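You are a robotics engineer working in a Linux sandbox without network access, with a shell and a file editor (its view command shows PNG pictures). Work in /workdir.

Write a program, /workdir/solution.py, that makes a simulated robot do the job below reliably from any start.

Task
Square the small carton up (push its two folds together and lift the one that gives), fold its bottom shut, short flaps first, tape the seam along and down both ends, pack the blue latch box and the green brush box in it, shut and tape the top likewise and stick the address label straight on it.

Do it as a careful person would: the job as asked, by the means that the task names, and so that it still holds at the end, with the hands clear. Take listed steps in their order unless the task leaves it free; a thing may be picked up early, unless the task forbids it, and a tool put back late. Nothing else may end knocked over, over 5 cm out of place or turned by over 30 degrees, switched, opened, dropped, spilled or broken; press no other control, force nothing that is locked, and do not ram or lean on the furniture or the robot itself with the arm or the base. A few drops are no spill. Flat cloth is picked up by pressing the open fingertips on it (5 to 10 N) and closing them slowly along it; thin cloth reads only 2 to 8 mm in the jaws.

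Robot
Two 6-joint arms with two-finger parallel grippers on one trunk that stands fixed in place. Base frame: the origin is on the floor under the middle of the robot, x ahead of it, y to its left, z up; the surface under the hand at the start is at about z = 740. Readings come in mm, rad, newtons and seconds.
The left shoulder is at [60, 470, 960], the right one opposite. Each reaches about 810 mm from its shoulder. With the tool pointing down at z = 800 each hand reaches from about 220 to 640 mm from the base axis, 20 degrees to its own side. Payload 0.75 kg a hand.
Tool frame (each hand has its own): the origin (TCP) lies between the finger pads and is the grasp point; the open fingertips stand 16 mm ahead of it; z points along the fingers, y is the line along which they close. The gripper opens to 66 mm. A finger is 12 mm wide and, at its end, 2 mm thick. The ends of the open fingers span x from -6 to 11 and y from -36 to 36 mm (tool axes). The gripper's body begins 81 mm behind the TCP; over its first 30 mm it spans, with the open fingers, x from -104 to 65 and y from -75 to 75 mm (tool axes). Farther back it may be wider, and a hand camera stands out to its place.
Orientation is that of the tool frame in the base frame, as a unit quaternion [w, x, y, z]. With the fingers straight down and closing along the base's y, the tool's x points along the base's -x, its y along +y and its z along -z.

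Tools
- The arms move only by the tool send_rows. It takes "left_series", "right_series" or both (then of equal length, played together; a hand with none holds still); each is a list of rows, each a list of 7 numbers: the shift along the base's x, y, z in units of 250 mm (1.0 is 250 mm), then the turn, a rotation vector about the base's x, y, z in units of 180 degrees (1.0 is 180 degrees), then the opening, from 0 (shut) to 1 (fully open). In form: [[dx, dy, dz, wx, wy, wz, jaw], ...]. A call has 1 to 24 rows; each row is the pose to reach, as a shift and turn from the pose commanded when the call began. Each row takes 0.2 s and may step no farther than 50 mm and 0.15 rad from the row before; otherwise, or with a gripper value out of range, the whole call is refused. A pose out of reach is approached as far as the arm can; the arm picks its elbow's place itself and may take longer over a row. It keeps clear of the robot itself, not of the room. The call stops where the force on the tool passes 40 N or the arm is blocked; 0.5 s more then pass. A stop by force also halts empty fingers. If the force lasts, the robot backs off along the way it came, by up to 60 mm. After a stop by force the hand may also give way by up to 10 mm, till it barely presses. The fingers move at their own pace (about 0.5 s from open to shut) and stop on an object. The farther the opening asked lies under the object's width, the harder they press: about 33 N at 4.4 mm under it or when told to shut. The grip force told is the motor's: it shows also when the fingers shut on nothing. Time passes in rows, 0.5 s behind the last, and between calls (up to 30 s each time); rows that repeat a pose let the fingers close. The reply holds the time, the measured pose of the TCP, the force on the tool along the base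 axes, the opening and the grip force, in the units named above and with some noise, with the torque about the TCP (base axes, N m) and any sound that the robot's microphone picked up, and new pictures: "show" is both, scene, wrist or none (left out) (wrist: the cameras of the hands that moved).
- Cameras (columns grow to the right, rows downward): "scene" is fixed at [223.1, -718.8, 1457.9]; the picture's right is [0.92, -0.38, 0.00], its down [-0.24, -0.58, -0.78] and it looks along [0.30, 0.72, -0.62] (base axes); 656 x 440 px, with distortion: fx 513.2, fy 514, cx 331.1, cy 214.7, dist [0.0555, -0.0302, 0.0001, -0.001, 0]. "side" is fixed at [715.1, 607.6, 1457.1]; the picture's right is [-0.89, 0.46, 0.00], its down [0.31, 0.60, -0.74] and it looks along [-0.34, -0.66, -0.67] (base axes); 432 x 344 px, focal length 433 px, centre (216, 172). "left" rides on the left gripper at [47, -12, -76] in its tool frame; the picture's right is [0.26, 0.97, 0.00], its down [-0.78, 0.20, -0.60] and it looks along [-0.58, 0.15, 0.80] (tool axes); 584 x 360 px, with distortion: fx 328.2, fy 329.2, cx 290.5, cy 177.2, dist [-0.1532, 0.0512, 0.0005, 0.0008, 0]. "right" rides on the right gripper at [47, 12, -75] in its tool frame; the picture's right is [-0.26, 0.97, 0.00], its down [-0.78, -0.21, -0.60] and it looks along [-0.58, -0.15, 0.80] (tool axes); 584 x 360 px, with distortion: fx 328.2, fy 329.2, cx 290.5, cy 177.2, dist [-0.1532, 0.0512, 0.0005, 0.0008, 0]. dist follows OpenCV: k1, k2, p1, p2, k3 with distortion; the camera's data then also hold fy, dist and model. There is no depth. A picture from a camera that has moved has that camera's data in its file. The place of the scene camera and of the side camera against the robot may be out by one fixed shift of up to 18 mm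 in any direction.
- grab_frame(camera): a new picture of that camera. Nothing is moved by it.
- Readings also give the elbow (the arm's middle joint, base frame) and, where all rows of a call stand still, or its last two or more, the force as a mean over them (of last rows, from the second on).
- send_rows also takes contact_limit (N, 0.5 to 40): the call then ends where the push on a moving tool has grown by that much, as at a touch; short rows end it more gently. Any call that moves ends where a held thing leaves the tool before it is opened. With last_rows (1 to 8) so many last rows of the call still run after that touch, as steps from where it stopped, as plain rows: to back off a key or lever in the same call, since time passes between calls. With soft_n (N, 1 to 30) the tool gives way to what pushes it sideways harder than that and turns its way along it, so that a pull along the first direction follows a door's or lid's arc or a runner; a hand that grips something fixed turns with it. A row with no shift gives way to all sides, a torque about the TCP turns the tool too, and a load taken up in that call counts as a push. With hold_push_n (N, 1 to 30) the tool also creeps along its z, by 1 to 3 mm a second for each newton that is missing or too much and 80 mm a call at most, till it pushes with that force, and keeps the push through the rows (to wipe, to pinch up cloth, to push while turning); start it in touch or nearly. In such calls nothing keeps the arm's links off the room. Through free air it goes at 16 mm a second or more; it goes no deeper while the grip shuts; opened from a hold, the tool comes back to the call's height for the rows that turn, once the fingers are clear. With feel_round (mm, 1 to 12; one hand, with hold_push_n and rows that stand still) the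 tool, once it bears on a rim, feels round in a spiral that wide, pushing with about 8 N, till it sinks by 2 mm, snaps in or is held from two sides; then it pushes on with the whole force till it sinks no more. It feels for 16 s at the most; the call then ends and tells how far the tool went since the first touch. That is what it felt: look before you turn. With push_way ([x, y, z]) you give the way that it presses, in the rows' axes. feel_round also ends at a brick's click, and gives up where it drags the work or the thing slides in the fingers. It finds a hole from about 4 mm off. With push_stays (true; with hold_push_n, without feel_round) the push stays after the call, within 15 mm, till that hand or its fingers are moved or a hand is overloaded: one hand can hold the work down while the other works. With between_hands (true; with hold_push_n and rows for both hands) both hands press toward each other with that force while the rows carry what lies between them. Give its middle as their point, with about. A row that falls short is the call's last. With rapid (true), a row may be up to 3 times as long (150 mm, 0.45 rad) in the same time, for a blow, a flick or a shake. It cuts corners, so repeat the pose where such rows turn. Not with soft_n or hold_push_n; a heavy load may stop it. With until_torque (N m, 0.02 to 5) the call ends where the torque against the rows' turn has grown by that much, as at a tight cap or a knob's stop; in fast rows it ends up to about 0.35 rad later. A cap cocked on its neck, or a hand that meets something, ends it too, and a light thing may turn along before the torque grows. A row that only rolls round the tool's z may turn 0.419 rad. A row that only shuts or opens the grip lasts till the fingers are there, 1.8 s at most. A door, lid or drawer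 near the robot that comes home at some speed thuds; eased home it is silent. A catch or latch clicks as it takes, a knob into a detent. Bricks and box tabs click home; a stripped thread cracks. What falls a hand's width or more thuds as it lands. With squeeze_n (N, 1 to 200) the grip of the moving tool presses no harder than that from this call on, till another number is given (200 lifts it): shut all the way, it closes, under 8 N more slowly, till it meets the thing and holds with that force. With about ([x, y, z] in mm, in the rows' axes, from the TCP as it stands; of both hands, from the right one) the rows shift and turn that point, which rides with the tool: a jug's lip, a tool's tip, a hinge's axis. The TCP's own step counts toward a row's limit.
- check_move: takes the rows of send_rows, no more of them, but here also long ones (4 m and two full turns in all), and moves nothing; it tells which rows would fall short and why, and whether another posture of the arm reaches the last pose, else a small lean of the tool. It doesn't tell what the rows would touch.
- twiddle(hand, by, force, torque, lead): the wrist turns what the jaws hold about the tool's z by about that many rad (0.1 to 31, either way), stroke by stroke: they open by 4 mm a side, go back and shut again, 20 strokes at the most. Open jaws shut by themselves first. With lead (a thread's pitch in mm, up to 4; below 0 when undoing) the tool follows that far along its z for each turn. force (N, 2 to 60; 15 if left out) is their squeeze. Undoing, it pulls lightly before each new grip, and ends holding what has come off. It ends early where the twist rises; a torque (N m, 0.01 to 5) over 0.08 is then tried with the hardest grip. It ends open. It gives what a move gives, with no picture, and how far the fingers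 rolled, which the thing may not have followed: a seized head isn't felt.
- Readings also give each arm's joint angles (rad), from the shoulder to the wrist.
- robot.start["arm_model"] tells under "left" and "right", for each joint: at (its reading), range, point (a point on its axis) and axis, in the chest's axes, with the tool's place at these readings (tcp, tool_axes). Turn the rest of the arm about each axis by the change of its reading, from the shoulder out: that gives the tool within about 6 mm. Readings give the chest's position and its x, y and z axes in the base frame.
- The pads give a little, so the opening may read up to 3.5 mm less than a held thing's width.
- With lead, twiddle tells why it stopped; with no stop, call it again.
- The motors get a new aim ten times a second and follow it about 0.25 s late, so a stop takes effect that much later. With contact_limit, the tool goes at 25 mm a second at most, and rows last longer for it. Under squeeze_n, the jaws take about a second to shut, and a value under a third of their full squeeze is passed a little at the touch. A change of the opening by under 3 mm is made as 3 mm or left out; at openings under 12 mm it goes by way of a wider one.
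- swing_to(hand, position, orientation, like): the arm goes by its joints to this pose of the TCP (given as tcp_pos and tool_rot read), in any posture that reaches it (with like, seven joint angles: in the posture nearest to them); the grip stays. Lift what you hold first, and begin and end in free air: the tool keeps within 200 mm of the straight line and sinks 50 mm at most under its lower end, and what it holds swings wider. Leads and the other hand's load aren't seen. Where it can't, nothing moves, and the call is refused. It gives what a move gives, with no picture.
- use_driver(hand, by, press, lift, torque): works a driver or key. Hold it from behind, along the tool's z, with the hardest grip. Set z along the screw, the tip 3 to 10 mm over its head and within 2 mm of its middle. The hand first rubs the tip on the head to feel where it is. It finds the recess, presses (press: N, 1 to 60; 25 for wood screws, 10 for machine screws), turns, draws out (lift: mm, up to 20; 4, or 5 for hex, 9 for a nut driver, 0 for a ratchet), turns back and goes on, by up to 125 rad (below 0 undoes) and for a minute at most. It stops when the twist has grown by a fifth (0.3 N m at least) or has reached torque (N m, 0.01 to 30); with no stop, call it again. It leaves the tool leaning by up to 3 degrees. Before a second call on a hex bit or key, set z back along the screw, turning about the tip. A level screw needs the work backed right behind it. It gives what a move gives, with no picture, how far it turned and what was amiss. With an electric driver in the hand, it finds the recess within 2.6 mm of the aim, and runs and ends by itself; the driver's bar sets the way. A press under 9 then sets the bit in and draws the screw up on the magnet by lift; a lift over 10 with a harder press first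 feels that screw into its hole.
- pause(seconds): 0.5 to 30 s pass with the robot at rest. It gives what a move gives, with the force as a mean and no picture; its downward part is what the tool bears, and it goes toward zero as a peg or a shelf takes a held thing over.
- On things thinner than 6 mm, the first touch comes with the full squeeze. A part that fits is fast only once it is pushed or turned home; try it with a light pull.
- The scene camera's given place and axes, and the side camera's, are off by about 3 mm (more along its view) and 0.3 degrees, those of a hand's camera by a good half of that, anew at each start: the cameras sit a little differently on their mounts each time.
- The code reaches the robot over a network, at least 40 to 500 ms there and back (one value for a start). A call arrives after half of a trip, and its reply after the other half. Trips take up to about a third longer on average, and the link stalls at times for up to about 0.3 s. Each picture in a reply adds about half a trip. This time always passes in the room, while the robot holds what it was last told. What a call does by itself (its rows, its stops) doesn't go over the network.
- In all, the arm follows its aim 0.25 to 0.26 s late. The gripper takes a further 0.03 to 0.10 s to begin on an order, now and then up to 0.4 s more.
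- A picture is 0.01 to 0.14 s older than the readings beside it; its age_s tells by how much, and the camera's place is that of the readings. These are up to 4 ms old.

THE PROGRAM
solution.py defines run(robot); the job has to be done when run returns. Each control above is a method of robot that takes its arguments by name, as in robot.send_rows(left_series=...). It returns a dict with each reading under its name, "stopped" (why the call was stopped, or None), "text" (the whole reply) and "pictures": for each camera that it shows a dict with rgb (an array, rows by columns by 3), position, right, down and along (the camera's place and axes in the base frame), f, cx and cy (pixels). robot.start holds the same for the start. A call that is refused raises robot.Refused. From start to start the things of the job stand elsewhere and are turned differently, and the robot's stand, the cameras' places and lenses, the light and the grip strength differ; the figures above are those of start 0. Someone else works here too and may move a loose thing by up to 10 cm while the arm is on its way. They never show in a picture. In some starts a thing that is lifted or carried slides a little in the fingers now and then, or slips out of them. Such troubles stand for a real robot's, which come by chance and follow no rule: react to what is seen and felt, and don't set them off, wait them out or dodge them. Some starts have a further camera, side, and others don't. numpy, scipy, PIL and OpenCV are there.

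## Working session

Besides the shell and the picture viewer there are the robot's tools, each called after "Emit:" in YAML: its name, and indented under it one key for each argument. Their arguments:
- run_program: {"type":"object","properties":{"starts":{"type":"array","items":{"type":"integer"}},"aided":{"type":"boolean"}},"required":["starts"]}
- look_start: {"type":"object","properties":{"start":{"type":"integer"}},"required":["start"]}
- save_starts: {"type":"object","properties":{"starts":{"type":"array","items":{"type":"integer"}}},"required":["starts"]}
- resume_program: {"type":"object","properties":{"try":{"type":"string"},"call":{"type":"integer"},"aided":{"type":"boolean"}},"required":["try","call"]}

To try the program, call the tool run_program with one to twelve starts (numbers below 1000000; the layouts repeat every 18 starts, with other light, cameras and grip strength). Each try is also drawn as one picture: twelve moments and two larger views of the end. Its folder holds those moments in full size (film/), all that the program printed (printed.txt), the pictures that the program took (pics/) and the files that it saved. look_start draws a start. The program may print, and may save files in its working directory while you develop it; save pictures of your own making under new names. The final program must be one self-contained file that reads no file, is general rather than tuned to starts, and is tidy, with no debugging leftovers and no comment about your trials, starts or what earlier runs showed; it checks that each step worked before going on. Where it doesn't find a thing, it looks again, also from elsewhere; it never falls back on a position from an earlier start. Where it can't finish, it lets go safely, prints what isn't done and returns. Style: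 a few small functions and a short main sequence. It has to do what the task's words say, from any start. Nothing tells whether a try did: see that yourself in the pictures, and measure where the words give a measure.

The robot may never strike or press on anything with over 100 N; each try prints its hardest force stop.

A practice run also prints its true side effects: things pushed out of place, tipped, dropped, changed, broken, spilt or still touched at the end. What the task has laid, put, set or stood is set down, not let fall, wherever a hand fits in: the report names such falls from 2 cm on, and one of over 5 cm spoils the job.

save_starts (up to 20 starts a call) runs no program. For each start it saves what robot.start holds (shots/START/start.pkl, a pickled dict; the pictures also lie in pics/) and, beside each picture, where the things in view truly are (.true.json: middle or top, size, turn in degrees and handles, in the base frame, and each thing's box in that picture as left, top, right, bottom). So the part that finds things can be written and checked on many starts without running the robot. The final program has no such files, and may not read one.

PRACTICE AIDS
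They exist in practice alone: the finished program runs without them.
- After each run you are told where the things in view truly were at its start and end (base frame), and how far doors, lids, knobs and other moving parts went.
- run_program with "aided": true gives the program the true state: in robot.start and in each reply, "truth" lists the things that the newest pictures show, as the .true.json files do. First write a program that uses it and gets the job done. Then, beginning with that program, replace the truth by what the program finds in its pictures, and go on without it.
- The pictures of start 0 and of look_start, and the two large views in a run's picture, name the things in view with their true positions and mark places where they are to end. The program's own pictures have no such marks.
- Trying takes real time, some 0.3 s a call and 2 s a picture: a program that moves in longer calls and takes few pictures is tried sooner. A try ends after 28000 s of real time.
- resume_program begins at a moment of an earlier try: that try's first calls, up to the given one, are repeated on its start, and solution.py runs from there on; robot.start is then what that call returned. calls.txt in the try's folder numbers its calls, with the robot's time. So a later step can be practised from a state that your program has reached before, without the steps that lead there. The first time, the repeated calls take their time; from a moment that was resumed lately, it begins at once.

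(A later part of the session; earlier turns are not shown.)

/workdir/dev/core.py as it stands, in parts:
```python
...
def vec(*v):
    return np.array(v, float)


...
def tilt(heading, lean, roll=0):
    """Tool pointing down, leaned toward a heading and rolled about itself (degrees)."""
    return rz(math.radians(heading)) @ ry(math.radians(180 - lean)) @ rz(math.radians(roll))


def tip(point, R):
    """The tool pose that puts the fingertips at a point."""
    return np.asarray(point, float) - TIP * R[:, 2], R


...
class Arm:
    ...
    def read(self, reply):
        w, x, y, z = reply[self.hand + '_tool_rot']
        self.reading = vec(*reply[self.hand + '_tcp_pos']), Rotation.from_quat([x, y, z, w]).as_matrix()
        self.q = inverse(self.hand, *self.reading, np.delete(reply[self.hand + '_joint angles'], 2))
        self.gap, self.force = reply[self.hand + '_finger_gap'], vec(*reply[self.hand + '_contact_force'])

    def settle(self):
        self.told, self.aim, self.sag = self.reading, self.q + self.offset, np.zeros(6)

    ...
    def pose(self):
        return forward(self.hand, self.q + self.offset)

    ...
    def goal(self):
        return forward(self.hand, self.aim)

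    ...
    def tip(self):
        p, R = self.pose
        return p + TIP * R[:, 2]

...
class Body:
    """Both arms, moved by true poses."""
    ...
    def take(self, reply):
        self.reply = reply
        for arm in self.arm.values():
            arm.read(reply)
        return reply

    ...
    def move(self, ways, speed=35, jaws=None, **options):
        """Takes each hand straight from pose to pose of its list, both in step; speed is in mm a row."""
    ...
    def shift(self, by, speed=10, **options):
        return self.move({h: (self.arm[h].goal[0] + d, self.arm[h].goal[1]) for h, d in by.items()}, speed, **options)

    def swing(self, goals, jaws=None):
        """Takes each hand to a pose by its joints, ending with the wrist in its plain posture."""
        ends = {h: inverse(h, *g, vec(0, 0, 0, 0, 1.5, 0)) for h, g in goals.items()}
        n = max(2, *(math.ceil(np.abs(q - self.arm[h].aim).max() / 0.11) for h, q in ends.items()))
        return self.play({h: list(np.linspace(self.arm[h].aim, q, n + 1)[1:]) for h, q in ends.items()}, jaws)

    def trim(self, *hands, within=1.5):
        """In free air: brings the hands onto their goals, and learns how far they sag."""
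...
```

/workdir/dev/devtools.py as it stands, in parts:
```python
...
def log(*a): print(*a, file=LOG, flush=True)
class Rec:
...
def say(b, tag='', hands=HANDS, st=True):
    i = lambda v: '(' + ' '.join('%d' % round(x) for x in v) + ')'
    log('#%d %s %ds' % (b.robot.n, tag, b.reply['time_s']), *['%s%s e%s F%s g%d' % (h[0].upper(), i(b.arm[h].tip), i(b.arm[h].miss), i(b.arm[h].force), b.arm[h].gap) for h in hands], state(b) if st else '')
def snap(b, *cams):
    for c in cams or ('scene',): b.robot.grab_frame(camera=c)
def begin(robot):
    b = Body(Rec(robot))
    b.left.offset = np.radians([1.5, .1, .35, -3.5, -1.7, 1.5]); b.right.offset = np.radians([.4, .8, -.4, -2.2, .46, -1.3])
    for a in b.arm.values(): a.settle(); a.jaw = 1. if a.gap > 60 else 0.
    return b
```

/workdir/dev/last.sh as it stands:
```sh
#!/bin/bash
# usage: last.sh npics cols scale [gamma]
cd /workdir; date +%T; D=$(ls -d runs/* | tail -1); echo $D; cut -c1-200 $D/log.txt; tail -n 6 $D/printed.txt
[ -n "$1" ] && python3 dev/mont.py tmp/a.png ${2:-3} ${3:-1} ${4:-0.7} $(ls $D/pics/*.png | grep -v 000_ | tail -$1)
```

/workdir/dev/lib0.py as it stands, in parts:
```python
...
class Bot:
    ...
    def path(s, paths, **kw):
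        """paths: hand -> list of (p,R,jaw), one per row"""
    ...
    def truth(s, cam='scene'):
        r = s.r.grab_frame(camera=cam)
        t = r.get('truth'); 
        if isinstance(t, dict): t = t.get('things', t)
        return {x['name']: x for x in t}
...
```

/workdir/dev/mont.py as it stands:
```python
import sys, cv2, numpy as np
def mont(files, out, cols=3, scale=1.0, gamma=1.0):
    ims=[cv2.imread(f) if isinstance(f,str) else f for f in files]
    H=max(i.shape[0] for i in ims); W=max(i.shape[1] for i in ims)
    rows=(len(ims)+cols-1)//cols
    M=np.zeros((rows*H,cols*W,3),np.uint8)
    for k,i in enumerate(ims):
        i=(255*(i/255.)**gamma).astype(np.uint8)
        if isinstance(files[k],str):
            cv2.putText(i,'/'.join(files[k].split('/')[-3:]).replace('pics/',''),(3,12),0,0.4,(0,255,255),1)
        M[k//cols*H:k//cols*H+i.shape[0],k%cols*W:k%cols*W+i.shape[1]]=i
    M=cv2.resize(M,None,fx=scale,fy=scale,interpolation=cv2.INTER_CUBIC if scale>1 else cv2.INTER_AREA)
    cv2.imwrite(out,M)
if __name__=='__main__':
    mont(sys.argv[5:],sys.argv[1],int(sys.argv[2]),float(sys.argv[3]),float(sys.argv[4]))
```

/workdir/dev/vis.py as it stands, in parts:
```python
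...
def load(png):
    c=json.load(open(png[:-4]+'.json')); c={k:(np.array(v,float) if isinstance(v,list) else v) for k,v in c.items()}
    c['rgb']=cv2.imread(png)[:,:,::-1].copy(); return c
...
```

Emit:
run_program:
  starts: [13]
  aided: true

```text
start 13: the program ran to its end; ended at 81 s after 47 calls; force stops 1, the hardest at 40 N; side effects: none; picture: runs/012_start13/film.png
truly, at the start (base frame, mm): small carton middle [445.0, -55.0, 742.0], turned -90.0 degrees; blue latch box middle [562.0, 100.0, 760.0], turned -76.0 degrees; small carton inside top [400.0, -55.0, 818.0], turned -90.0 degrees; green brush box middle [321.0, 248.0, 756.0], turned -106.0 degrees; address label middle [550.0, 220.0, 815.0], turned -90.0 degrees; label feeder middle [576.0, 220.0, 777.0], turned -90.0 degrees; small carton back bottom flap middle [356.0, -205.0, 751.0], turned to 0.0 degrees (shut 90.0, open 0.0); small carton front bottom flap middle [356.0, -55.0, 742.0], turned to 0.0 degrees (shut 90.0, open 0.0); small carton left bottom flap middle [360.0, -20.0, 748.0], turned to 0.0 degrees (shut 90.0, open 0.0); small carton left wall middle [445.0, -20.0, 748.0], turned to 2.0 degrees (shut 90.0, open 0.0); small carton back wall middle [445.0, -205.0, 751.0], turned to 178.0 degrees (shut 90.0, open 0.0); small carton left top flap middle [530.0, -20.0, 748.0], turned to 0.0 degrees (shut 90.0, open 0.0); small carton back top flap middle [534.0, -205.0, 751.0], turned to 0.0 degrees (shut 90.0, open 0.0); small carton front top flap middle [534.0, -55.0, 742.0], turned to 0.0 degrees (shut 90.0, open 0.0)
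truly, at the end (base frame, mm): small carton middle [445.0, -69.0, 742.0], turned -90.0 degrees; blue latch box middle [562.0, 100.0, 760.0], turned -76.0 degrees; small carton inside top [401.0, -68.0, 818.0], turned -90.0 degrees; green brush box middle [321.0, 248.0, 756.0], turned -106.0 degrees; address label middle [550.0, 220.0, 815.0], turned -90.0 degrees; small carton right wall middle [445.0, -254.0, 744.0], turned to 2.0 degrees (shut 90.0, open 0.0); small carton left wall middle [445.0, -33.0, 748.0], turned to 2.0 degrees (shut 90.0, open 0.0); small carton right top flap middle [530.0, -254.0, 744.0], turned to -0.0 degrees (shut 90.0, open 0.0); small carton back wall middle [445.0, -218.0, 751.0], turned to 178.0 degrees (shut 90.0, open 0.0); small carton left bottom flap middle [360.0, -33.0, 748.0], turned to 0.0 degrees (shut 90.0, open 0.0); small carton left top flap middle [530.0, -34.0, 748.0], turned to 0.0 degrees (shut 90.0, open 0.0); small carton back top flap middle [534.0, -219.0, 751.0], turned to 0.0 degrees (shut 90.0, open 0.0); yellow tape gun middle [471.0, -479.0, 769.0], turned 10.0 degrees; small carton front bottom flap middle [356.0, -68.0, 742.0], turned to 0.0 degrees (shut 90.0, open 0.0); small carton front top flap middle [534.0, -69.0, 742.0], turned to 0.0 degrees (shut 90.0, open 0.0); small carton back bottom flap middle [356.0, -218.0, 751.0], turned to 0.0 degrees (shut 90.0, open 0.0)
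truly, parts that move: small carton back bottom flap turns from 90 (shut) to 0 (open) degrees: 0 at the start, 0 to 0 on the way, 0 at the end; small carton front bottom flap turns from 90 (shut) to 0 (open) degrees: 0 at the start, 0 to 0 on the way, 0 at the end; small carton left bottom flap turns from 90 (shut) to 0 (open) degrees: 0 at the start, 0 to 0 on the way, 0 at the end; small carton left wall turns from 90 (shut) to 0 (open) degrees: 2 at the start, 2 to 2 on the way, 2 at the end; small carton back wall turns from 90 (shut) to 0 (open) degrees: 178 at the start, 178 to 178 on the way, 178 at the end; small carton left top flap turns from 90 (shut) to 0 (open) degrees: 0 at the start, 0 to 0 on the way, 0 at the end; small carton back top flap turns from 90 (shut) to 0 (open) degrees: 0 at the start, 0 to 0 on the way, 0 at the end; small carton front top flap turns from 90 (shut) to 0 (open) degrees: 0 at the start, 0 to 0 on the way, 0 at the end
```

```bash
cd /workdir && dev/last.sh 6 3 1 0.7
```

```text
19:31:12
runs/012_start13
#1 swing 4s L(438 77 847) e(-2 2 -3) F(-1 1 0) g0 R(443 -335 852) e(-2 0 2) F(2 1 0) g0 w2 b[0 ? 0 0] t[0 ? 0 0] C(445 -55 742) y-90 t0
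#2 above 5s L(440 75 756) e(-5 5 -4) F(-4 2 1) g0 R(441 -333 763) e(-4 -1 3) F(-2 -1 1) g0 w2 b[0 ? 0 0] t[0 ? 0 0] C(445 -55 742) y-90 t0
#4 trim 9s L(445 70 759) e(0 0 -1) F(-5 2 1) g0 R(445 -332 760) e(0 0 0) F(-1 0 0) g0 w2 b[0 ? 0 0] t[0 ? 0 0] C(445 -55 742) y-90 t0
  #5 STOP stopped in row 8 (right hand): the force on the tool passed its limit at 40 N (the readings are from after the
#5 down 11s L(444 69 739) e(0 0 0) F(-2 4 5) g0 R(459 -328 756) e(0 0 0) F(-4 0 6) g0 w2 b[0 ? 0 0] t[0 ? 0 0] C(445 -55 742) y-90 t0
z0 756.2266479320713
#9 at 8.9 18s L(444 55 740) e(0 0 -1) F(-4 2 1) g0 R(445 -323 765) e(0 -1 -4) F(0 -1 0) g0 w2 b[0 ? 0 0] t[0 ? 0 0] C(445 -55 742) y-90 t0
#10 in 9.2 20s L(445 55 741) e(0 0 0) F(-3 2 1) g0 R(444 -309 765) e(-1 0 -3) F(2 0 -2) g0 w2 b[0 ? 0 0] t[0 ? 0 0] C(445 -55 742) y-90 t0
#12 in 9.5 23s L(443 53 740) e(-1 1 -1) F(-6 4 2) g0 R(445 -301 766) e(-1 -1 -3) F(-1 0 -1) g0 w2 b[0 ? 0 0] t[0 -0 0 0] C(445 -57 742) y-90 t0
#13 push 24s L(445 52 740) e(0 2 -1) F(-2 2 1) g0 R(444 -299 766) e(-2 -1 -6) F(2 0 -3) g0 w2 b[0 ? 0 0] t[0 -0 0 0] C(445 -59 742) y-90 t0
#14 push 26s L(444 49 739) e(0 1 -2) F(-1 1 0) g0 R(443 -296 769) e(-2 -1 -6) F(2 0 -2) g0 w2 b[0 ? 0 0] t[0 -0 0 0] C(445 -62 742) y-90 t0
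#15 push 28s L(444 47 740) e(0 1 -1) F(-3 2 1) g0 R(444 -293 772) e(-1 -1 -5) F(1 0 -3) g0 w2 b[0 ? 0 0] t[0 -0 0 0] C(445 -64 742) y-90 t0
#16 push 30s L(444 44 741) e(0 0 0) F(1 -1 0) g0 R(444 -290 774) e(-1 -2 -7) F(1 0 -2) g0 w2 b[0 ? 0 0] t[0 -0 0 0] C(445 -67 742) y-90 t0
#17 push 31s L(445 43 742) e(0 1 0) F(-1 0 0) g0 R(444 -287 777) e(-2 -2 -7) F(2 0 -2) g0 w2 b[0 ? 0 0] t[0 -0 0 0] C(445 -67 742) y-90 t0
#23 at 5.6 41s L(443 53 740) e(-1 -2 -2) F(1 -2 0) g0 R(443 -335 762) e(-2 0 -5) F(4 0 -4) g0 w2 b[0 -0 0 0] t[0 ? 0 0] C(445 -67 742) y-90 t0
#24 in 5.8 43s L(443 53 740) e(-1 -2 -2) F(1 -1 0) g0 R(444 -322 762) e(-2 -1 -5) F(2 0 -2) g0 w2 b[0 -0 0 0] t[0 ? 0 0] C(445 -67 742) y-90 t0
#26 in 5.9 46s L(443 53 739) e(-1 1 -2) F(-3 2 2) g0 R(443 -314 762) e(-3 0 -5) F(1 0 -2) g0 w2 b[0 ? 0 0] t[0 -0 0 0] C(445 -67 742) y-90 t0
#27 push 48s L(444 50 740) e(0 0 -1) F(-2 1 1) g0 R(443 -310 765) e(-3 0 -6) F(2 0 -2) g0 w2 b[0 ? 0 0] t[0 -0 0 0] C(445 -67 742) y-90 t0
#28 push 49s L(444 49 740) e(0 1 -1) F(-1 0 0) g0 R(443 -309 767) e(-2 -2 -6) F(-1 0 -1) g0 w2 b[0 ? 0 0] t[0 -0 0 0] C(445 -67 742) y-90 t0
#29 push 51s L(443 45 740) e(-1 -1 -1) F(-4 2 0) g0 R(443 -306 770) e(-3 -2 -6) F(-2 -1 -2) g0 w2 b[0 ? 0 0] t[0 -0 0 0] C(445 -67 742) y-90 t0
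#30 push 53s L(444 44 740) e(-1 0 -1) F(-2 2 0) g0 R(443 -303 772) e(-2 -2 -7) F(-2 0 -2) g0 w2 b[0 ? 0 0] t[0 -0 0 0] C(445 -67 742) y-90 t0
#31 push 55s L(445 43 739) e(0 1 -2) F(-3 2 1) g0 R(443 -299 776) e(-3 -1 -6) F(0 0 -1) g0 w2 b[0 ? 0 0] t[0 -0 0 0] C(445 -68 742) y-90 t0
#37 at 10.2 64s L(444 53 740) e(0 -2 -1) F(0 -1 0) g0 R(446 -336 766) e(-1 0 -5) F(3 0 -1) g0 w2 b[0 -0 0 0] t[0 ? 0 0] C(445 -68 742) y-90 t0
#38 in 10.9 66s L(444 54 740) e(0 -1 -1) F(0 0 0) g0 R(445 -323 767) e(-1 -1 -4) F(2 0 0) g0 w2 b[0 -0 0 0] t[0 ? 0 0] C(445 -68 742) y-90 t0
#40 in 11.3 69s L(444 52 740) e(-1 0 -1) F(-3 2 0) g0 R(445 -315 768) e(-1 -1 -3) F(0 -1 -1) g0 w2 b[0 ? 0 0] t[0 -0 0 0] C(445 -68 742) y-90 t0
#41 push 70s L(444 51 740) e(-1 1 -1) F(-5 3 2) g0 R(445 -313 769) e(-2 -1 -5) F(2 0 -2) g0 w2 b[0 ? 0 0] t[0 -0 0 0] C(445 -68 742) y-90 t0
#42 push 72s L(443 49 740) e(-1 1 -1) F(-6 4 1) g0 R(445 -309 772) e(-2 -1 -5) F(0 0 -2) g0 w2 b[0 ? 0 0] t[0 -0 0 0] C(445 -68 742) y-90 t0
#43 push 74s L(444 46 741) e(0 0 -1) F(-2 0 0) g0 R(444 -307 774) e(-2 -2 -6) F(0 0 -3) g0 w2 b[0 ? 0 0] t[0 -0 0 0] C(445 -68 742) y-90 t0
#44 push 76s L(444 44 740) e(-1 0 -1) F(-2 1 1) g0 R(445 -304 777) e(-2 -2 -6) F(0 0 -2) g0 w2 b[0 ? 0 0] t[0 -0 0 0] C(445 -68 742) y-90 t0
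#45 push 78s L(444 42 740) e(0 0 -1) F(-2 1 0) g0 R(444 -301 780) e(-2 -2 -6) F(-1 0 -2) g0 w2 b[0 ? 0 0] t[0 -0 0 0] C(445 -68 742) y-90 t0
```

```bash
cd /workdir && cat >> dev/devtools.py <<'E'
def at(point, R, local): return np.asarray(point, float) - R @ np.asarray(local, float), R
def where(arm, local): return arm.pose[0] + arm.pose[1] @ np.asarray(local, float)
def servo(b, h, target, local=(0, 0, 16), axes=(0, 1, 2), n=4, tol=0.7):
    for _ in range(n):
        d = np.zeros(3); e = np.asarray(target, float) - where(b.arm[h], local)
        d[list(axes)] = e[list(axes)]
        if np.linalg.norm(d) < tol: break
        b.shift({h: d * 0.9}, 5)
def wall(b): return b.robot.truth['small carton left wall']['now']
E
cat > dev/e1.py <<'E'
def run(robot):
    b = begin(robot)
    RL, RR = tilt(-90, 35, -90), tilt(90, 15, 90); P = (2.5, -33, 16)
    b.swing({'left': tip([440, 75, 850], RL), 'right': at([445, -335, 850], RR, P)}, jaws={'left': 0, 'right': 1}); say(b, 'swing')
    b.move({'left': tip([445, 70, 760], RL), 'right': at([445, -332, 760], RR, P)}); say(b, 'above')
    b.trim('left', 'right'); say(b, 'trim')
    b.shift({'left': -25 * Z, 'right': -30 * Z}, 5); say(b, 'down')
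    z0 = where(b.right, P)[2]; log('z0', z0)
    if z0 > 745: return
    b.shift({'left': -14 * Y + 2 * Z, 'right': 15 * Z}, 5)
    homeL, homeR = b.left.goal, b.right.goal
    for h in (9.5, 7.5, 11):
        c = vec(*b.robot.truth['small carton']['centre'])
        servo(b, 'right', [c[0], c[1] - 268, z0 + h], P); say(b, 'at %.1f' % (where(b.right, P)[2] - z0))
        b.shift({'right': 14 * Y}, 3); say(b, 'in %.1f' % (where(b.right, P)[2] - z0)); snap(b, 'right')
        b.shift({'right': 8 * Y, 'left': -3 * Y}, 4); say(b, 'in %.1f' % (where(b.right, P)[2] - z0))
        for k in range(5):
            ok = b.shift({'left': -2 * Y, 'right': 3 * Y + 3 * Z}, 4); say(b, 'push')
            if not ok or wall(b) > 6: break
        snap(b, 'right')
        if wall(b) > 6: return
        b.move({'left': homeL, 'right': homeR}, 8)
E
cat dev/core.py dev/devtools.py dev/e1.py > solution.py
```

```text
(no output)
```

Emit:
run_program:
  starts: [13]
  aided: true

```text
start 13: the program ran to its end; ended at 80 s after 46 calls; force stops 0; side effects: spares carton is still touched; picture: runs/013_start13/film.png
truly, at the start (base frame, mm): small carton middle [445.0, -55.0, 742.0], turned -90.0 degrees; blue latch box middle [562.0, 100.0, 760.0], turned -76.0 degrees; small carton inside top [400.0, -55.0, 818.0], turned -90.0 degrees; green brush box middle [321.0, 248.0, 756.0], turned -106.0 degrees; address label middle [550.0, 220.0, 815.0], turned -90.0 degrees; label feeder middle [576.0, 220.0, 777.0], turned -90.0 degrees; small carton back bottom flap middle [356.0, -205.0, 751.0], turned to 0.0 degrees (shut 90.0, open 0.0); small carton front bottom flap middle [356.0, -55.0, 742.0], turned to 0.0 degrees (shut 90.0, open 0.0); small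 carton left bottom flap middle [360.0, -20.0, 748.0], turned to 0.0 degrees (shut 90.0, open 0.0); small carton left wall middle [445.0, -20.0, 748.0], turned to 2.0 degrees (shut 90.0, open 0.0); small carton back wall middle [445.0, -205.0, 751.0], turned to 178.0 degrees (shut 90.0, open 0.0); small carton left top flap middle [530.0, -20.0, 748.0], turned to 0.0 degrees (shut 90.0, open 0.0); small carton back top flap middle [534.0, -205.0, 751.0], turned to 0.0 degrees (shut 90.0, open 0.0); small carton front top flap middle [534.0, -55.0, 742.0], turned to 0.0 degrees (shut 90.0, open 0.0)
truly, at the end (base frame, mm): small carton middle [450.0, -54.0, 742.0], turned -89.0 degrees; blue latch box middle [562.0, 100.0, 760.0], turned -76.0 degrees; small carton inside top [405.0, -55.0, 819.0], turned -89.0 degrees; green brush box middle [321.0, 248.0, 756.0], turned -106.0 degrees; address label middle [550.0, 220.0, 815.0], turned -90.0 degrees; small carton left wall middle [449.0, -19.0, 748.0], turned to 2.0 degrees (shut 90.0, open 0.0); small carton back wall middle [453.0, -204.0, 751.0], turned to 178.0 degrees (shut 90.0, open 0.0); small carton left top flap middle [534.0, -18.0, 748.0], turned to 0.0 degrees (shut 90.0, open 0.0); small carton left bottom flap middle [364.0, -21.0, 749.0], turned to 0.0 degrees (shut 90.0, open 0.0); small carton back bottom flap middle [364.0, -206.0, 751.0], turned to 0.0 degrees (shut 90.0, open 0.0); small carton back top flap middle [542.0, -203.0, 751.0], turned to 0.0 degrees (shut 90.0, open 0.0); small carton front top flap middle [539.0, -53.0, 742.0], turned to 0.2 degrees (shut 90.0, open 0.0); small carton front bottom flap middle [361.0, -56.0, 742.0], turned to 0.3 degrees (shut 90.0, open 0.0);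 yellow tape gun middle [459.0, -476.0, 769.0], turned 10.0 degrees; label feeder middle [576.0, 220.0, 777.0], turned -90.0 degrees; carton leaflet middle [814.0, -130.0, 873.0], turned -90.0 degrees
truly, parts that move: small carton back bottom flap turns from 90 (shut) to 0 (open) degrees: 0 at the start, 0 to 0 on the way, 0 at the end; small carton front bottom flap turns from 90 (shut) to 0 (open) degrees: 0 at the start, 0 to 0.3 on the way, 0.3 at the end; small carton left bottom flap turns from 90 (shut) to 0 (open) degrees: 0 at the start, 0 to 0 on the way, 0 at the end; small carton left wall turns from 90 (shut) to 0 (open) degrees: 2 at the start, 2 to 5.3 on the way, 2 at the end; small carton back wall turns from 90 (shut) to 0 (open) degrees: 178 at the start, 174.7 to 178 on the way, 178 at the end; small carton left top flap turns from 90 (shut) to 0 (open) degrees: 0 at the start, 0 to 0 on the way, 0 at the end; small carton back top flap turns from 90 (shut) to 0 (open) degrees: 0 at the start, 0 to 0 on the way, 0 at the end; small carton front top flap turns from 90 (shut) to 0 (open) degrees: 0 at the start, 0 to 0.2 on the way, 0.2 at the end
```

```bash
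cd /workdir && dev/last.sh 6 3 1 0.7
```

```text
19:36:05
runs/013_start13
#1 swing 2s L(437 76 847) e(-3 1 -3) F(0 0 1) g0 R(444 -303 856) e(-3 0 -3) F(2 2 -1) g66 w2 b[0 ? 0 0] t[0 ? 0 0] C(445 -55 742) y-90 t0
#2 above 4s L(440 74 756) e(-5 4 -4) F(-4 2 1) g0 R(442 -302 770) e(-5 -2 2) F(-3 -1 1) g66 w2 b[0 ? 0 0] t[0 ? 0 0] C(445 -55 742) y-90 t0
#5 trim 9s L(446 70 760) e(1 0 0) F(0 0 -1) g0 R(447 -300 769) e(0 0 1) F(-3 -2 1) g66 w2 b[0 ? 0 0] t[0 ? 0 0] C(445 -55 742) y-90 t0
#6 down 12s L(447 69 739) e(2 -1 4) F(0 -1 1) g0 R(448 -300 745) e(0 0 6) F(-9 -5 16) g66 w2 b[0 ? 0 0] t[0 ? 0 0] C(445 -55 742) y-90 t0
z0 735.8691152036123
#9 at 9.2 17s L(446 56 740) e(1 0 3) F(-2 2 3) g0 R(448 -291 754) e(-1 -1 -6) F(3 1 -2) g66 w2 b[0 ? 0 0] t[0 ? 0 0] C(445 -55 742) y-90 t0
#10 in 12.2 19s L(447 58 740) e(2 2 3) F(-2 4 2) g0 R(449 -281 756) e(-1 -5 -3) F(-4 -5 -1) g66 w2 b[0 ? -0 0] t[0 ? -0 0] C(446 -52 742) y-90 t0
#12 in 11.9 21s L(449 59 740) e(4 5 3) F(-4 11 5) g0 R(452 -280 756) e(2 -11 -3) F(2 -8 0) g66 w2 b[0 ? -0 0] t[0 ? -0 0] C(448 -51 742) y-90 t0
#13 push 23s L(451 59 740) e(6 7 3) F(-5 12 7) g0 R(452 -280 756) e(2 -14 -6) F(2 -10 -1) g66 w2 b[0 ? 0 0] t[0 ? -0 0] C(449 -52 742) y-90 t0
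#14 push 25s L(453 58 740) e(8 9 3) F(-2 12 6) g0 R(452 -280 757) e(2 -17 -8) F(1 -13 -1) g66 w3 b[0 ? 0 0] t[0 ? -0 0] C(451 -52 742) y-90 t0
#15 push 27s L(454 58 740) e(9 11 3) F(-8 15 8) g0 R(451 -279 759) e(2 -20 -10) F(0 -15 -2) g66 w3.7 b[0 ? 0 0] t[0 ? 0 0] C(451 -52 742) y-90 t0
#16 push 28s L(455 58 739) e(9 13 2) F(-7 20 11) g0 R(454 -279 761) e(5 -23 -10) F(6 -16 0) g66 w4.7 b[0 ? 0 0] t[0 ? 0 0] C(452 -52 742) y-90 t0
#17 push 30s L(456 58 739) e(11 15 3) F(-8 20 12) g0 R(454 -279 763) e(4 -25 -12) F(2 -17 -1) g66 w5.3 b[0 ? 0.1 0] t[0 ? 0 0] C(453 -51 742) y-90 t0
#22 at 6.9 38s L(448 56 740) e(3 0 3) F(2 -1 1) g0 R(452 -290 751) e(0 0 0) F(2 1 0) g66 w2 b[0 ? 0.3 0] t[0 ? 0.2 0] C(448 -54 742) y-89 t0
#23 in 6.1 41s L(448 56 740) e(3 0 3) F(0 1 2) g0 R(452 -282 750) e(0 -5 -1) F(-5 -6 1) g66 w2 b[0 ? 0.3 0] t[0 ? 0.2 0] C(449 -53 742) y-89 t0
#25 in 7.0 43s L(450 59 739) e(5 6 2) F(-1 7 1) g0 R(453 -279 751) e(2 -11 -1) F(-3 -10 2) g66 w2 b[0 ? 0.3 0] t[0 ? 0.2 0] C(450 -51 742) y-89 t0
#26 push 45s L(451 59 740) e(6 8 3) F(-3 12 7) g0 R(455 -279 752) e(4 -13 -3) F(1 -11 1) g66 w2 b[0 ? 0.3 0] t[0 ? 0.2 0] C(452 -50 742) y-89 t0
#27 push 47s L(452 59 740) e(7 10 3) F(-6 13 7) g0 R(455 -279 753) e(4 -16 -5) F(-4 -13 -1) g66 w2 b[0 ? 0.3 0] t[0 ? 0.2 0] C(452 -50 743) y-89 t0
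#28 push 49s L(454 58 740) e(9 11 3) F(-4 16 9) g0 R(455 -279 753) e(3 -19 -7) F(0 -14 -2) g66 w2 b[0 ? 0.3 0] t[0 ? 0.2 0] C(453 -51 743) y-89 t1
#29 push 51s L(455 58 740) e(10 13 3) F(-5 20 8) g0 R(455 -279 754) e(4 -22 -9) F(5 -16 -1) g66 w2 b[0 ? 0.3 0] t[0 ? 0.2 0] C(454 -51 743) y-89 t1
#30 push 52s L(456 58 740) e(11 15 3) F(-10 22 9) g0 R(454 -279 755) e(3 -25 -12) F(-2 -18 -2) g66 w2 b[0 ? 0.3 0] t[0 ? 0.2 0] C(455 -51 743) y-90 t1
#36 at 10.5 62s L(449 56 740) e(4 0 3) F(3 -1 2) g0 R(453 -290 755) e(1 2 0) F(4 1 0) g66 w2 b[0 ? 0.3 0] t[0 ? 0.2 0] C(450 -54 742) y-89 t0
#37 in 9.9 65s L(449 56 740) e(4 0 2) F(1 2 4) g0 R(452 -283 754) e(0 -5 -1) F(-4 -6 0) g66 w2 b[0 ? 0.3 0] t[0 ? 0.2 0] C(450 -54 742) y-88 t0
#39 in 10.0 67s L(450 57 740) e(5 4 3) F(-3 6 7) g0 R(454 -281 754) e(2 -11 -1) F(-8 -11 1) g66 w2 b[0 ? 0.3 0] t[0 ? 0.2 0] C(451 -52 742) y-88 t0
#40 push 69s L(451 57 739) e(6 6 2) F(-5 10 8) g0 R(455 -281 755) e(3 -14 -3) F(1 -10 1) g66 w2 b[0 ? 0.3 0] t[0 ? 0.2 0] C(452 -52 742) y-88 t0
#41 push 70s L(452 58 740) e(7 9 3) F(-4 13 5) g0 R(456 -280 757) e(4 -16 -4) F(1 -12 0) g66 w2 b[0 ? 0.3 0] t[0 ? 0.2 0] C(454 -52 743) y-88 t1
#42 push 72s L(453 58 739) e(8 11 3) F(-6 16 10) g0 R(456 -280 757) e(4 -18 -7) F(3 -14 -1) g66 w2 b[0 ? 0.3 0] t[0 ? 0.2 0] C(454 -51 743) y-88 t1
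#43 push 74s L(454 58 739) e(8 13 2) F(-11 20 10) g0 R(456 -279 759) e(4 -21 -8) F(4 -15 -1) g66 w4.1 b[0 ? 0.3 0] t[0 ? 0.2 0] C(455 -51 742) y-88 t0
#44 push 76s L(455 57 739) e(10 14 3) F(-6 19 8) g0 R(456 -280 759) e(4 -25 -11) F(2 -20 -1) g66 w4.5 b[0 ? 0.3 0] t[0 ? 0.2 0] C(456 -52 742) y-89 t0
```

```bash
cd /workdir
head -20 runs/013_start13/calls.txt | cut -c1-200; ls runs/013_start13 runs/013_start13/pics | head -40; ls runs/00[2-9]*/pics | head -120 | tr '\n' ' '
```

```text
1 2.8 s send_rows
2 4.7 s send_rows
3 6.1 s send_rows
4 7.9 s send_rows
5 9.4 s send_rows
6 12.0 s send_rows
7 13.9 s send_rows
8 15.6 s send_rows
9 17.1 s send_rows
10 19.4 s send_rows
11 19.9 s grab_frame
12 21.8 s send_rows
13 23.6 s send_rows
14 25.4 s send_rows
15 27.1 s send_rows
16 28.8 s send_rows
17 30.5 s send_rows
18 30.9 s grab_frame
19 33.9 s send_rows
20 35.8 s send_rows
runs/013_start13:
calls.pkl
calls.txt
film
film.png
log.txt
pics
printed.txt
solution.py

runs/013_start13/pics:
000_left.json
000_left.png
000_right.json
000_right.png
000_scene.json
000_scene.png
000_side.json
000_side.png
014_right.json
014_right.png
023_right.json
023_right.png
031_right.json
031_right.png
040_right.json
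040_right.png
049_right.json
049_right.png
058_right.json
058_right.png
runs/002_start13/pics: 000_left.json 000_left.png 000_right.json 000_right.png 000_scene.json 000_scene.png 000_side.json 000_side.png  runs/003_start13/pics: 000_left.json 000_left.png 000_right.json 000_right.png 000_scene.json 000_scene.png 000_side.json 000_side.png 001_scene.json 001_scene.png 002_side.json 002_side.png 003_left.json 003_left.png 003_right.json 003_right.png 003_scene.json 003_scene.png 005_right.json 005_right.png 007_right.json 007_right.png 010_right.json 010_right.png 012_right.json 012_right.png 015_right.json 015_right.png 018_right.json 018_right.png 022_right.json 022_right.png 025_right.json 025_right.png 028_right.json 028_right.png 029_right.json 029_right.png 030_left.json 030_left.png 032_left.json 032_left.png  runs/004_start13/pics: 000_left.json 000_left.png 000_right.json 000_right.png 000_scene.json 000_scene.png 000_side.json 000_side.png 001_left.json 001_left.png 001_right.json 001_right.png 002_right.json 002_right.png 004_right.json 004_right.png 005_right.json 005_right.png 006_right.json 006_right.png 008_right.json 008_right.png 011_right.json 011_right.png 015_right.json 015_right.png 017_right.json 017_right.png 018_right.json 018_right.png 019_right.json 019_right.png 021_left.json 021_left.png 022_left.json 022_left.png 025_right.json 025_right.png 028_left.json 028_left.png  runs/005_start13/pics: 000_left.json 000_left.png 000_right.json 000_right.png 000_scene.json 000_scene.png 000_side.json 000_side.png 027_left.json 027_left.png 027_right.json 027_right.png 027_scene.json 027_scene.png 035_left.json 035_left.png 035_right.json 035_right.png 035_scene.json 035_scene.png 038_scene.json 038_scene.png 043_scene.json 
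```

```bash
cd /workdir && cat > tmp/leaf.py <<'E'
import sys,json,glob; sys.path.insert(0,'dev')
from vis import *
best=[]
for f in glob.glob('shots/*/pics/*.png')+glob.glob('runs/*/pics/*.png'):
    t=f[:-4]+'.true.json'
    try: T=json.load(open(t))
    except: continue
    for o in T['things']:
        if 'leaflet' in o['name'] and 'box' in o:
            b=o['box']; best.append(((b[2]-b[0])*(b[3]-b[1]),f,b))
best.sort(reverse=True)
for x in best[:8]: print(x)
E
python3 tmp/leaf.py; python3 dev/mont.py tmp/a.png 4 0.7 0.7 runs/002_start13/pics/*.png
```

```text
(70810, 'shots/10/pics/000_right.png', [152, 176, 517, 370])
(53803, 'shots/3/pics/000_right.png', [227, 200, 538, 373])
(49115, 'shots/10/pics/000_scene.png', [99, -14, 308, 221])
(45630, 'shots/3/pics/000_scene.png', [415, 74, 610, 308])
(40376, 'shots/3/pics/000_left.png', [-10, 176, 196, 372])
(25896, 'shots/3/pics/000_side.png', [0, 178, 156, 344])
(24794, 'shots/10/pics/000_left.png', [-10, 208, 144, 369])
(14688, 'shots/10/pics/000_side.png', [259, 92, 367, 228])
```

```bash
cd /workdir && python3 dev/mont.py tmp/a.png 4 0.8 0.7 runs/003_start13/pics/0{05,07,10,12,15,18,22,25,28,29}_right.png runs/003_start13/pics/03*left.png; python3 dev/mont.py tmp/b.png 4 0.8 0.7 runs/004_start13/pics/0{02,04,05,06,08,11,15,17,18,19,25}_right.png runs/004_start13/pics/021*left.png
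```

```text
(no output)
```

View /workdir/tmp/b.png

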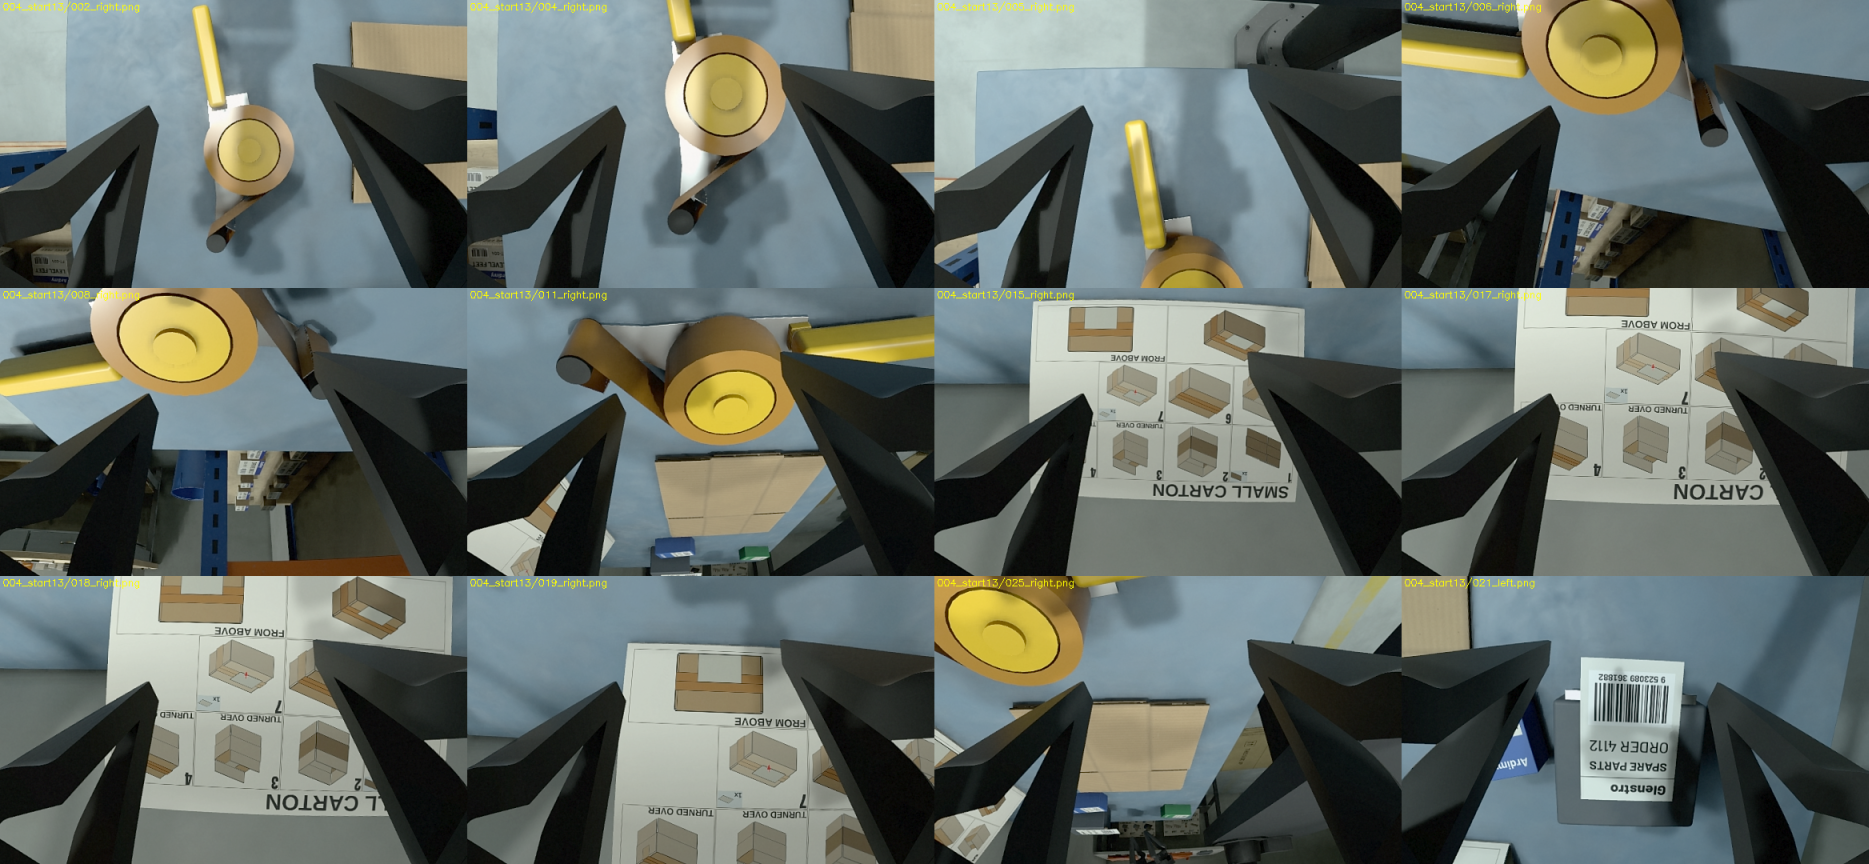

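```bash
cd /workdir && python3 - <<'E'
s=open('dev/devtools.py').read()
s=s[:s.index('def begin(robot):')]+'''def mark(b, name, **extra):
    st = {h: dict(offset=a.offset, jaw=a.jaw, told=a.told, aim=a.aim, sag=a.sag) for h, a in b.arm.items()}
    pickle.dump(dict(n=b.robot.n, arms=st, truth=b.robot.truth, extra=extra), open('mark_%s.pkl' % name, 'wb')); log('== mark', name, 'call', b.robot.n)
def begin(robot):
    b = Body(Rec(robot)); b.extra = {}
    b.robot.truth.update({t['name']: t for t in robot.start.get('truth', [])})
    if RESUME:
        import base64
        st = pickle.loads(base64.b64decode(RESUME)); b.robot.n = st['n']; b.extra = st['extra']
        b.robot.truth = {**st['truth'], **b.robot.truth}
        for h, a in b.arm.items(): a.__dict__.update(st['arms'][h])
        return b
    b.left.offset = np.radians([1.5, .1, .35, -3.5, -1.7, 1.5]); b.right.offset = np.radians([.4, .8, -.4, -2.2, .46, -1.3])
    for a in b.arm.values(): a.settle(); a.jaw = 1. if a.gap > 60 else 0.
    return b
'''+s[s.index('def at(point'):]
open('dev/devtools.py','w').write(s)
E
cat > dev/build.py <<'E'
# usage: build.py exp.py [run-number markname]
import sys, glob, base64, pickle
src=open('/workdir/dev/core.py').read(); res='None'
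if len(sys.argv)>2:
    d=glob.glob('/workdir/runs/%03d_*'%int(sys.argv[2]))[0]; raw=open(d+'/mark_%s.pkl'%sys.argv[3],'rb').read()
    res=repr(base64.b64encode(raw).decode()); print('resume', d.split('/')[-1], 'call', pickle.loads(raw)['n'])
open('/workdir/solution.py','w').write(src+'\nRESUME = %s\n'%res+open('/workdir/dev/devtools.py').read()+open('/workdir/dev/'+sys.argv[1]).read())
import py_compile; py_compile.compile('/workdir/solution.py',doraise=True)
E
cat > dev/e1.py <<'E'
def run(robot):
    b = begin(robot)
    RL, RR = tilt(-90, 40, -90), tilt(90, 15, 90); P = (2.5, -33, 16)
    b.swing({'left': tip([440, 75, 850], RL), 'right': at([445, -335, 850], RR, P)}, jaws={'left': 0, 'right': 1})
    b.move({'left': tip([445, 70, 760], RL), 'right': at([445, -332, 760], RR, P)})
    b.trim('left', 'right'); say(b, 'trim')
    b.shift({'left': -25 * Z, 'right': -30 * Z}, 5); say(b, 'down')
    z0 = where(b.right, P)[2]; log('z0', z0)
    b.shift({'left': -14 * Y + 2 * Z, 'right': 20 * Z}, 5)
    c = vec(*b.robot.truth['small carton']['centre'])
    servo(b, 'right', [c[0], c[1] - 268, z0 + 12], P); say(b, 'at %.1f' % (where(b.right, P)[2] - z0))
    b.shift({'right': 14 * Y}, 3); say(b, 'in %.1f' % (where(b.right, P)[2] - z0))
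    b.shift({'right': 12 * Y, 'left': -8 * Y}, 4); say(b, 'in %.1f' % (where(b.right, P)[2] - z0))
    b.shift({'right': 3 * Y + 25 * Z}, 4); say(b, 'lift')
    if wall(b) < 5: return
    B = vec(*b.robot.truth['small carton']['centre']) + vec(0, -110, 1.5)
    arc = lambda a, r=150: at(B + vec(0, -r * math.cos(math.radians(a)), r * math.sin(math.radians(a))), RR, P)
    b.move({'right': [arc(20, 142), arc(30, 146)], 'left': [(b.left.goal[0] + k * Y, RL) for k in (4, 7)]}, 8); say(b, '30')
    b.move({'right': [arc(a) for a in (40, 50, 60)]}, 10); say(b, '60'); snap(b, 'scene')
    mark(b, 'w60', B=B)
    b.move({'right': [arc(a) for a in (70, 80, 90)]}, 10); say(b, '90'); snap(b, 'scene', 'side', 'right')
    mark(b, 'w90', B=B)
    b.shift({'right': -60 * Y}, 8); say(b, 'back'); snap(b, 'scene')
    b.shift({'right': -40 * Y + 30 * Z}, 8); say(b, 'back'); snap(b, 'scene', 'side')
    b.take(b.robot.pause(seconds=5)); snap(b, 'scene'); say(b, 'wait')
E
python3 dev/build.py e1.py
```

```text
(no output)
```

Emit:
run_program:
  starts: [13]
  aided: true

```text
start 13: the program ran to its end; ended at 28 s after 14 calls; force stops 0; side effects: spares carton is still touched; spares carton back is still touched; picture: runs/014_start13/film.png
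truly, at the start (base frame, mm): small carton middle [445.0, -55.0, 742.0], turned -90.0 degrees; blue latch box middle [562.0, 100.0, 760.0], turned -76.0 degrees; small carton inside top [400.0, -55.0, 818.0], turned -90.0 degrees; green brush box middle [321.0, 248.0, 756.0], turned -106.0 degrees; address label middle [550.0, 220.0, 815.0], turned -90.0 degrees; label feeder middle [576.0, 220.0, 777.0], turned -90.0 degrees; small carton back bottom flap middle [356.0, -205.0, 751.0], turned to 0.0 degrees (shut 90.0, open 0.0); small carton front bottom flap middle [356.0, -55.0, 742.0], turned to 0.0 degrees (shut 90.0, open 0.0); small carton left bottom flap middle [360.0, -20.0, 748.0], turned to 0.0 degrees (shut 90.0, open 0.0); small carton left wall middle [445.0, -20.0, 748.0], turned to 2.0 degrees (shut 90.0, open 0.0); small carton back wall middle [445.0, -205.0, 751.0], turned to 178.0 degrees (shut 90.0, open 0.0); small carton left top flap middle [530.0, -20.0, 748.0], turned to 0.0 degrees (shut 90.0, open 0.0); small carton back top flap middle [534.0, -205.0, 751.0], turned to 0.0 degrees (shut 90.0, open 0.0); small carton front top flap middle [534.0, -55.0, 742.0], turned to 0.0 degrees (shut 90.0, open 0.0)
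truly, at the end (base frame, mm): small carton middle [449.0, -54.0, 747.0], turned -91.0 degrees; blue latch box middle [562.0, 100.0, 760.0], turned -76.0 degrees; small carton inside top [405.0, -50.0, 824.0], turned -91.0 degrees; green brush box middle [321.0, 248.0, 756.0], turned -106.0 degrees; address label middle [550.0, 220.0, 815.0], turned -90.0 degrees; small carton left wall middle [450.0, -18.0, 752.0], turned to 2.0 degrees (shut 90.0, open 0.0); small carton back wall middle [448.0, -203.0, 763.0], turned to 178.0 degrees (shut 90.0, open 0.0); small carton left top flap middle [535.0, -19.0, 752.0], turned to 0.0 degrees (shut 90.0, open 0.0); small carton left bottom flap middle [365.0, -18.0, 752.0], turned to 0.0 degrees (shut 90.0, open 0.0); small carton back top flap middle [537.0, -204.0, 763.0], turned to 0.0 degrees (shut 90.0, open 0.0); small carton back bottom flap middle [359.0, -202.0, 763.0], turned to 0.0 degrees (shut 90.0, open 0.0); small carton front top flap middle [538.0, -55.0, 747.0], turned to 0.0 degrees (shut 90.0, open 0.0); small carton front bottom flap middle [360.0, -53.0, 747.0], turned to 0.0 degrees (shut 90.0, open 0.0); yellow tape gun middle [459.0, -476.0, 769.0], turned 10.0 degrees; label feeder middle [576.0, 220.0, 777.0], turned -90.0 degrees; carton leaflet middle [814.0, -130.0, 873.0], turned -90.0 degrees
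truly, parts that move: small carton back bottom flap turns from 90 (shut) to 0 (open) degrees: 0 at the start, 0 to 0 on the way, 0 at the end; small carton front bottom flap turns from 90 (shut) to 0 (open) degrees: 0 at the start, 0 to 0 on the way, 0 at the end; small carton left bottom flap turns from 90 (shut) to 0 (open) degrees: 0 at the start, 0 to 0 on the way, 0 at the end; small carton left wall turns from 90 (shut) to 0 (open) degrees: 2 at the start, 2 to 2 on the way, 2 at the end; small carton back wall turns from 90 (shut) to 0 (open) degrees: 178 at the start, 178 to 178 on the way, 178 at the end; small carton left top flap turns from 90 (shut) to 0 (open) degrees: 0 at the start, 0 to 0 on the way, 0 at the end; small carton back top flap turns from 90 (shut) to 0 (open) degrees: 0 at the start, 0 to 0 on the way, 0 at the end; small carton front top flap turns from 90 (shut) to 0 (open) degrees: 0 at the start, 0 to 0 on the way, 0 at the end
```

```bash
cd /workdir && dev/last.sh 8 4 0.75 0.7
```

```text
19:39:26
runs/014_start13
#5 trim 9s L(446 70 760) e(0 0 0) F(1 0 0) g0 R(447 -300 769) e(0 0 0) F(3 0 1) g66 w2 b[0 ? 0 0] t[0 ? 0 0] C(445 -55 742) y-90 t0
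#6 down 12s L(445 69 739) e(0 -1 4) F(-5 3 5) g0 R(446 -300 745) e(-2 0 6) F(-6 -4 17) g66 w2 b[0 ? 0 0] t[0 ? 0 0] C(445 -55 742) y-90 t0
z0 735.8282602389792
#11 at 11.0 20s L(446 55 740) e(1 -1 3) F(-2 2 3) g0 R(447 -291 756) e(0 1 -1) F(2 1 0) g66 w2 b[0 ? 0 0] t[0 ? 0 0] C(445 -55 742) y-90 t0
#12 in 10.8 23s L(446 55 740) e(1 -1 3) F(-1 3 3) g0 R(447 -283 755) e(-1 -5 -1) F(-4 -3 -1) g66 w2 b[0 ? 0 0] t[0 ? 0 0] C(445 -55 742) y-90 t0
#13 in 10.5 25s L(451 56 740) e(6 8 3) F(-1 11 6) g0 R(449 -282 754) e(2 -16 -2) F(-3 -14 2) g66 w2 b[0 ? 0 0] t[0 ? 0 0] C(450 -54 742) y-90 t0
#14 lift 27s L(451 56 740) e(6 8 3) F(-4 12 6) g0 R(448 -281 771) e(1 -17 -10) F(-1 -13 -2) g66 w2 b[0 ? 0 0] t[0 ? 0 0] C(449 -54 747) y-91 t3Traceback (most recent call last):
  File "/workdir/dev/mont.py", line 15, in <module>
    mont(sys.argv[5:],sys.argv[1],int(sys.argv[2]),float(sys.argv[3]),float(sys.argv[4]))
    ~~~~^^^^^^^^^^^^^^^^^^^^^^^^^^^^^^^^^^^^^^^^^^^^^^^^^^^^^^^^^^^^^^^^^^^^^^^^^^^^^^^^^
  File "/workdir/dev/mont.py", line 4, in mont
    H=max(i.shape[0] for i in ims); W=max(i.shape[1] for i in ims)
ValueError: max() iterable argument is empty
```

```bash
cd /workdir && cat > dev/e1.py <<'E'
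def run(robot):
    b = begin(robot)
    RL, RR = tilt(-90, 42, -90), tilt(90, 15, 90); P = (2.5, -33, 16)
    b.swing({'left': tip([440, 75, 850], RL), 'right': at([445, -335, 850], RR, P)}, jaws={'left': 0, 'right': 1})
    b.move({'left': tip([445, 70, 760], RL), 'right': at([445, -332, 760], RR, P)})
    b.trim('left', 'right'); say(b, 'trim')
    b.shift({'left': -25 * Z, 'right': -30 * Z}, 5); say(b, 'down')
    z0 = where(b.right, P)[2]; log('z0', z0)
    b.shift({'right': 3 * Z}, 5); log(where(b.right, P)[2], b.right.force)
    b.shift({'left': -14 * Y + 2 * Z, 'right': 20 * Z}, 5)
    homeL, homeR = b.left.goal, b.right.goal
    for h in (15, 14, 13, 12, 16.5):
        c = vec(*b.robot.truth['small carton']['centre'])
        servo(b, 'right', [c[0], c[1] - 265, z0 + h], P); say(b, 'at %.1f' % (where(b.right, P)[2] - z0))
        b.shift({'right': 12 * Y}, 3); say(b, 'in %.1f' % (where(b.right, P)[2] - z0))
        b.shift({'right': 3 * Y + 16 * Z, 'left': -3 * Y}, 4); say(b, 'up')
        for k in range(6):
            if wall(b) > 2.5: break
            ok = b.shift({'left': -2 * Y - 1 * X, 'right': 3 * Y}, 4); say(b, 'push')
            if not ok: break
        b.move({'left': homeL, 'right': (homeR[0] + 5 * Z, RR)}, 8)
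E
python3 dev/build.py e1.py
```

```text
(no output)
```

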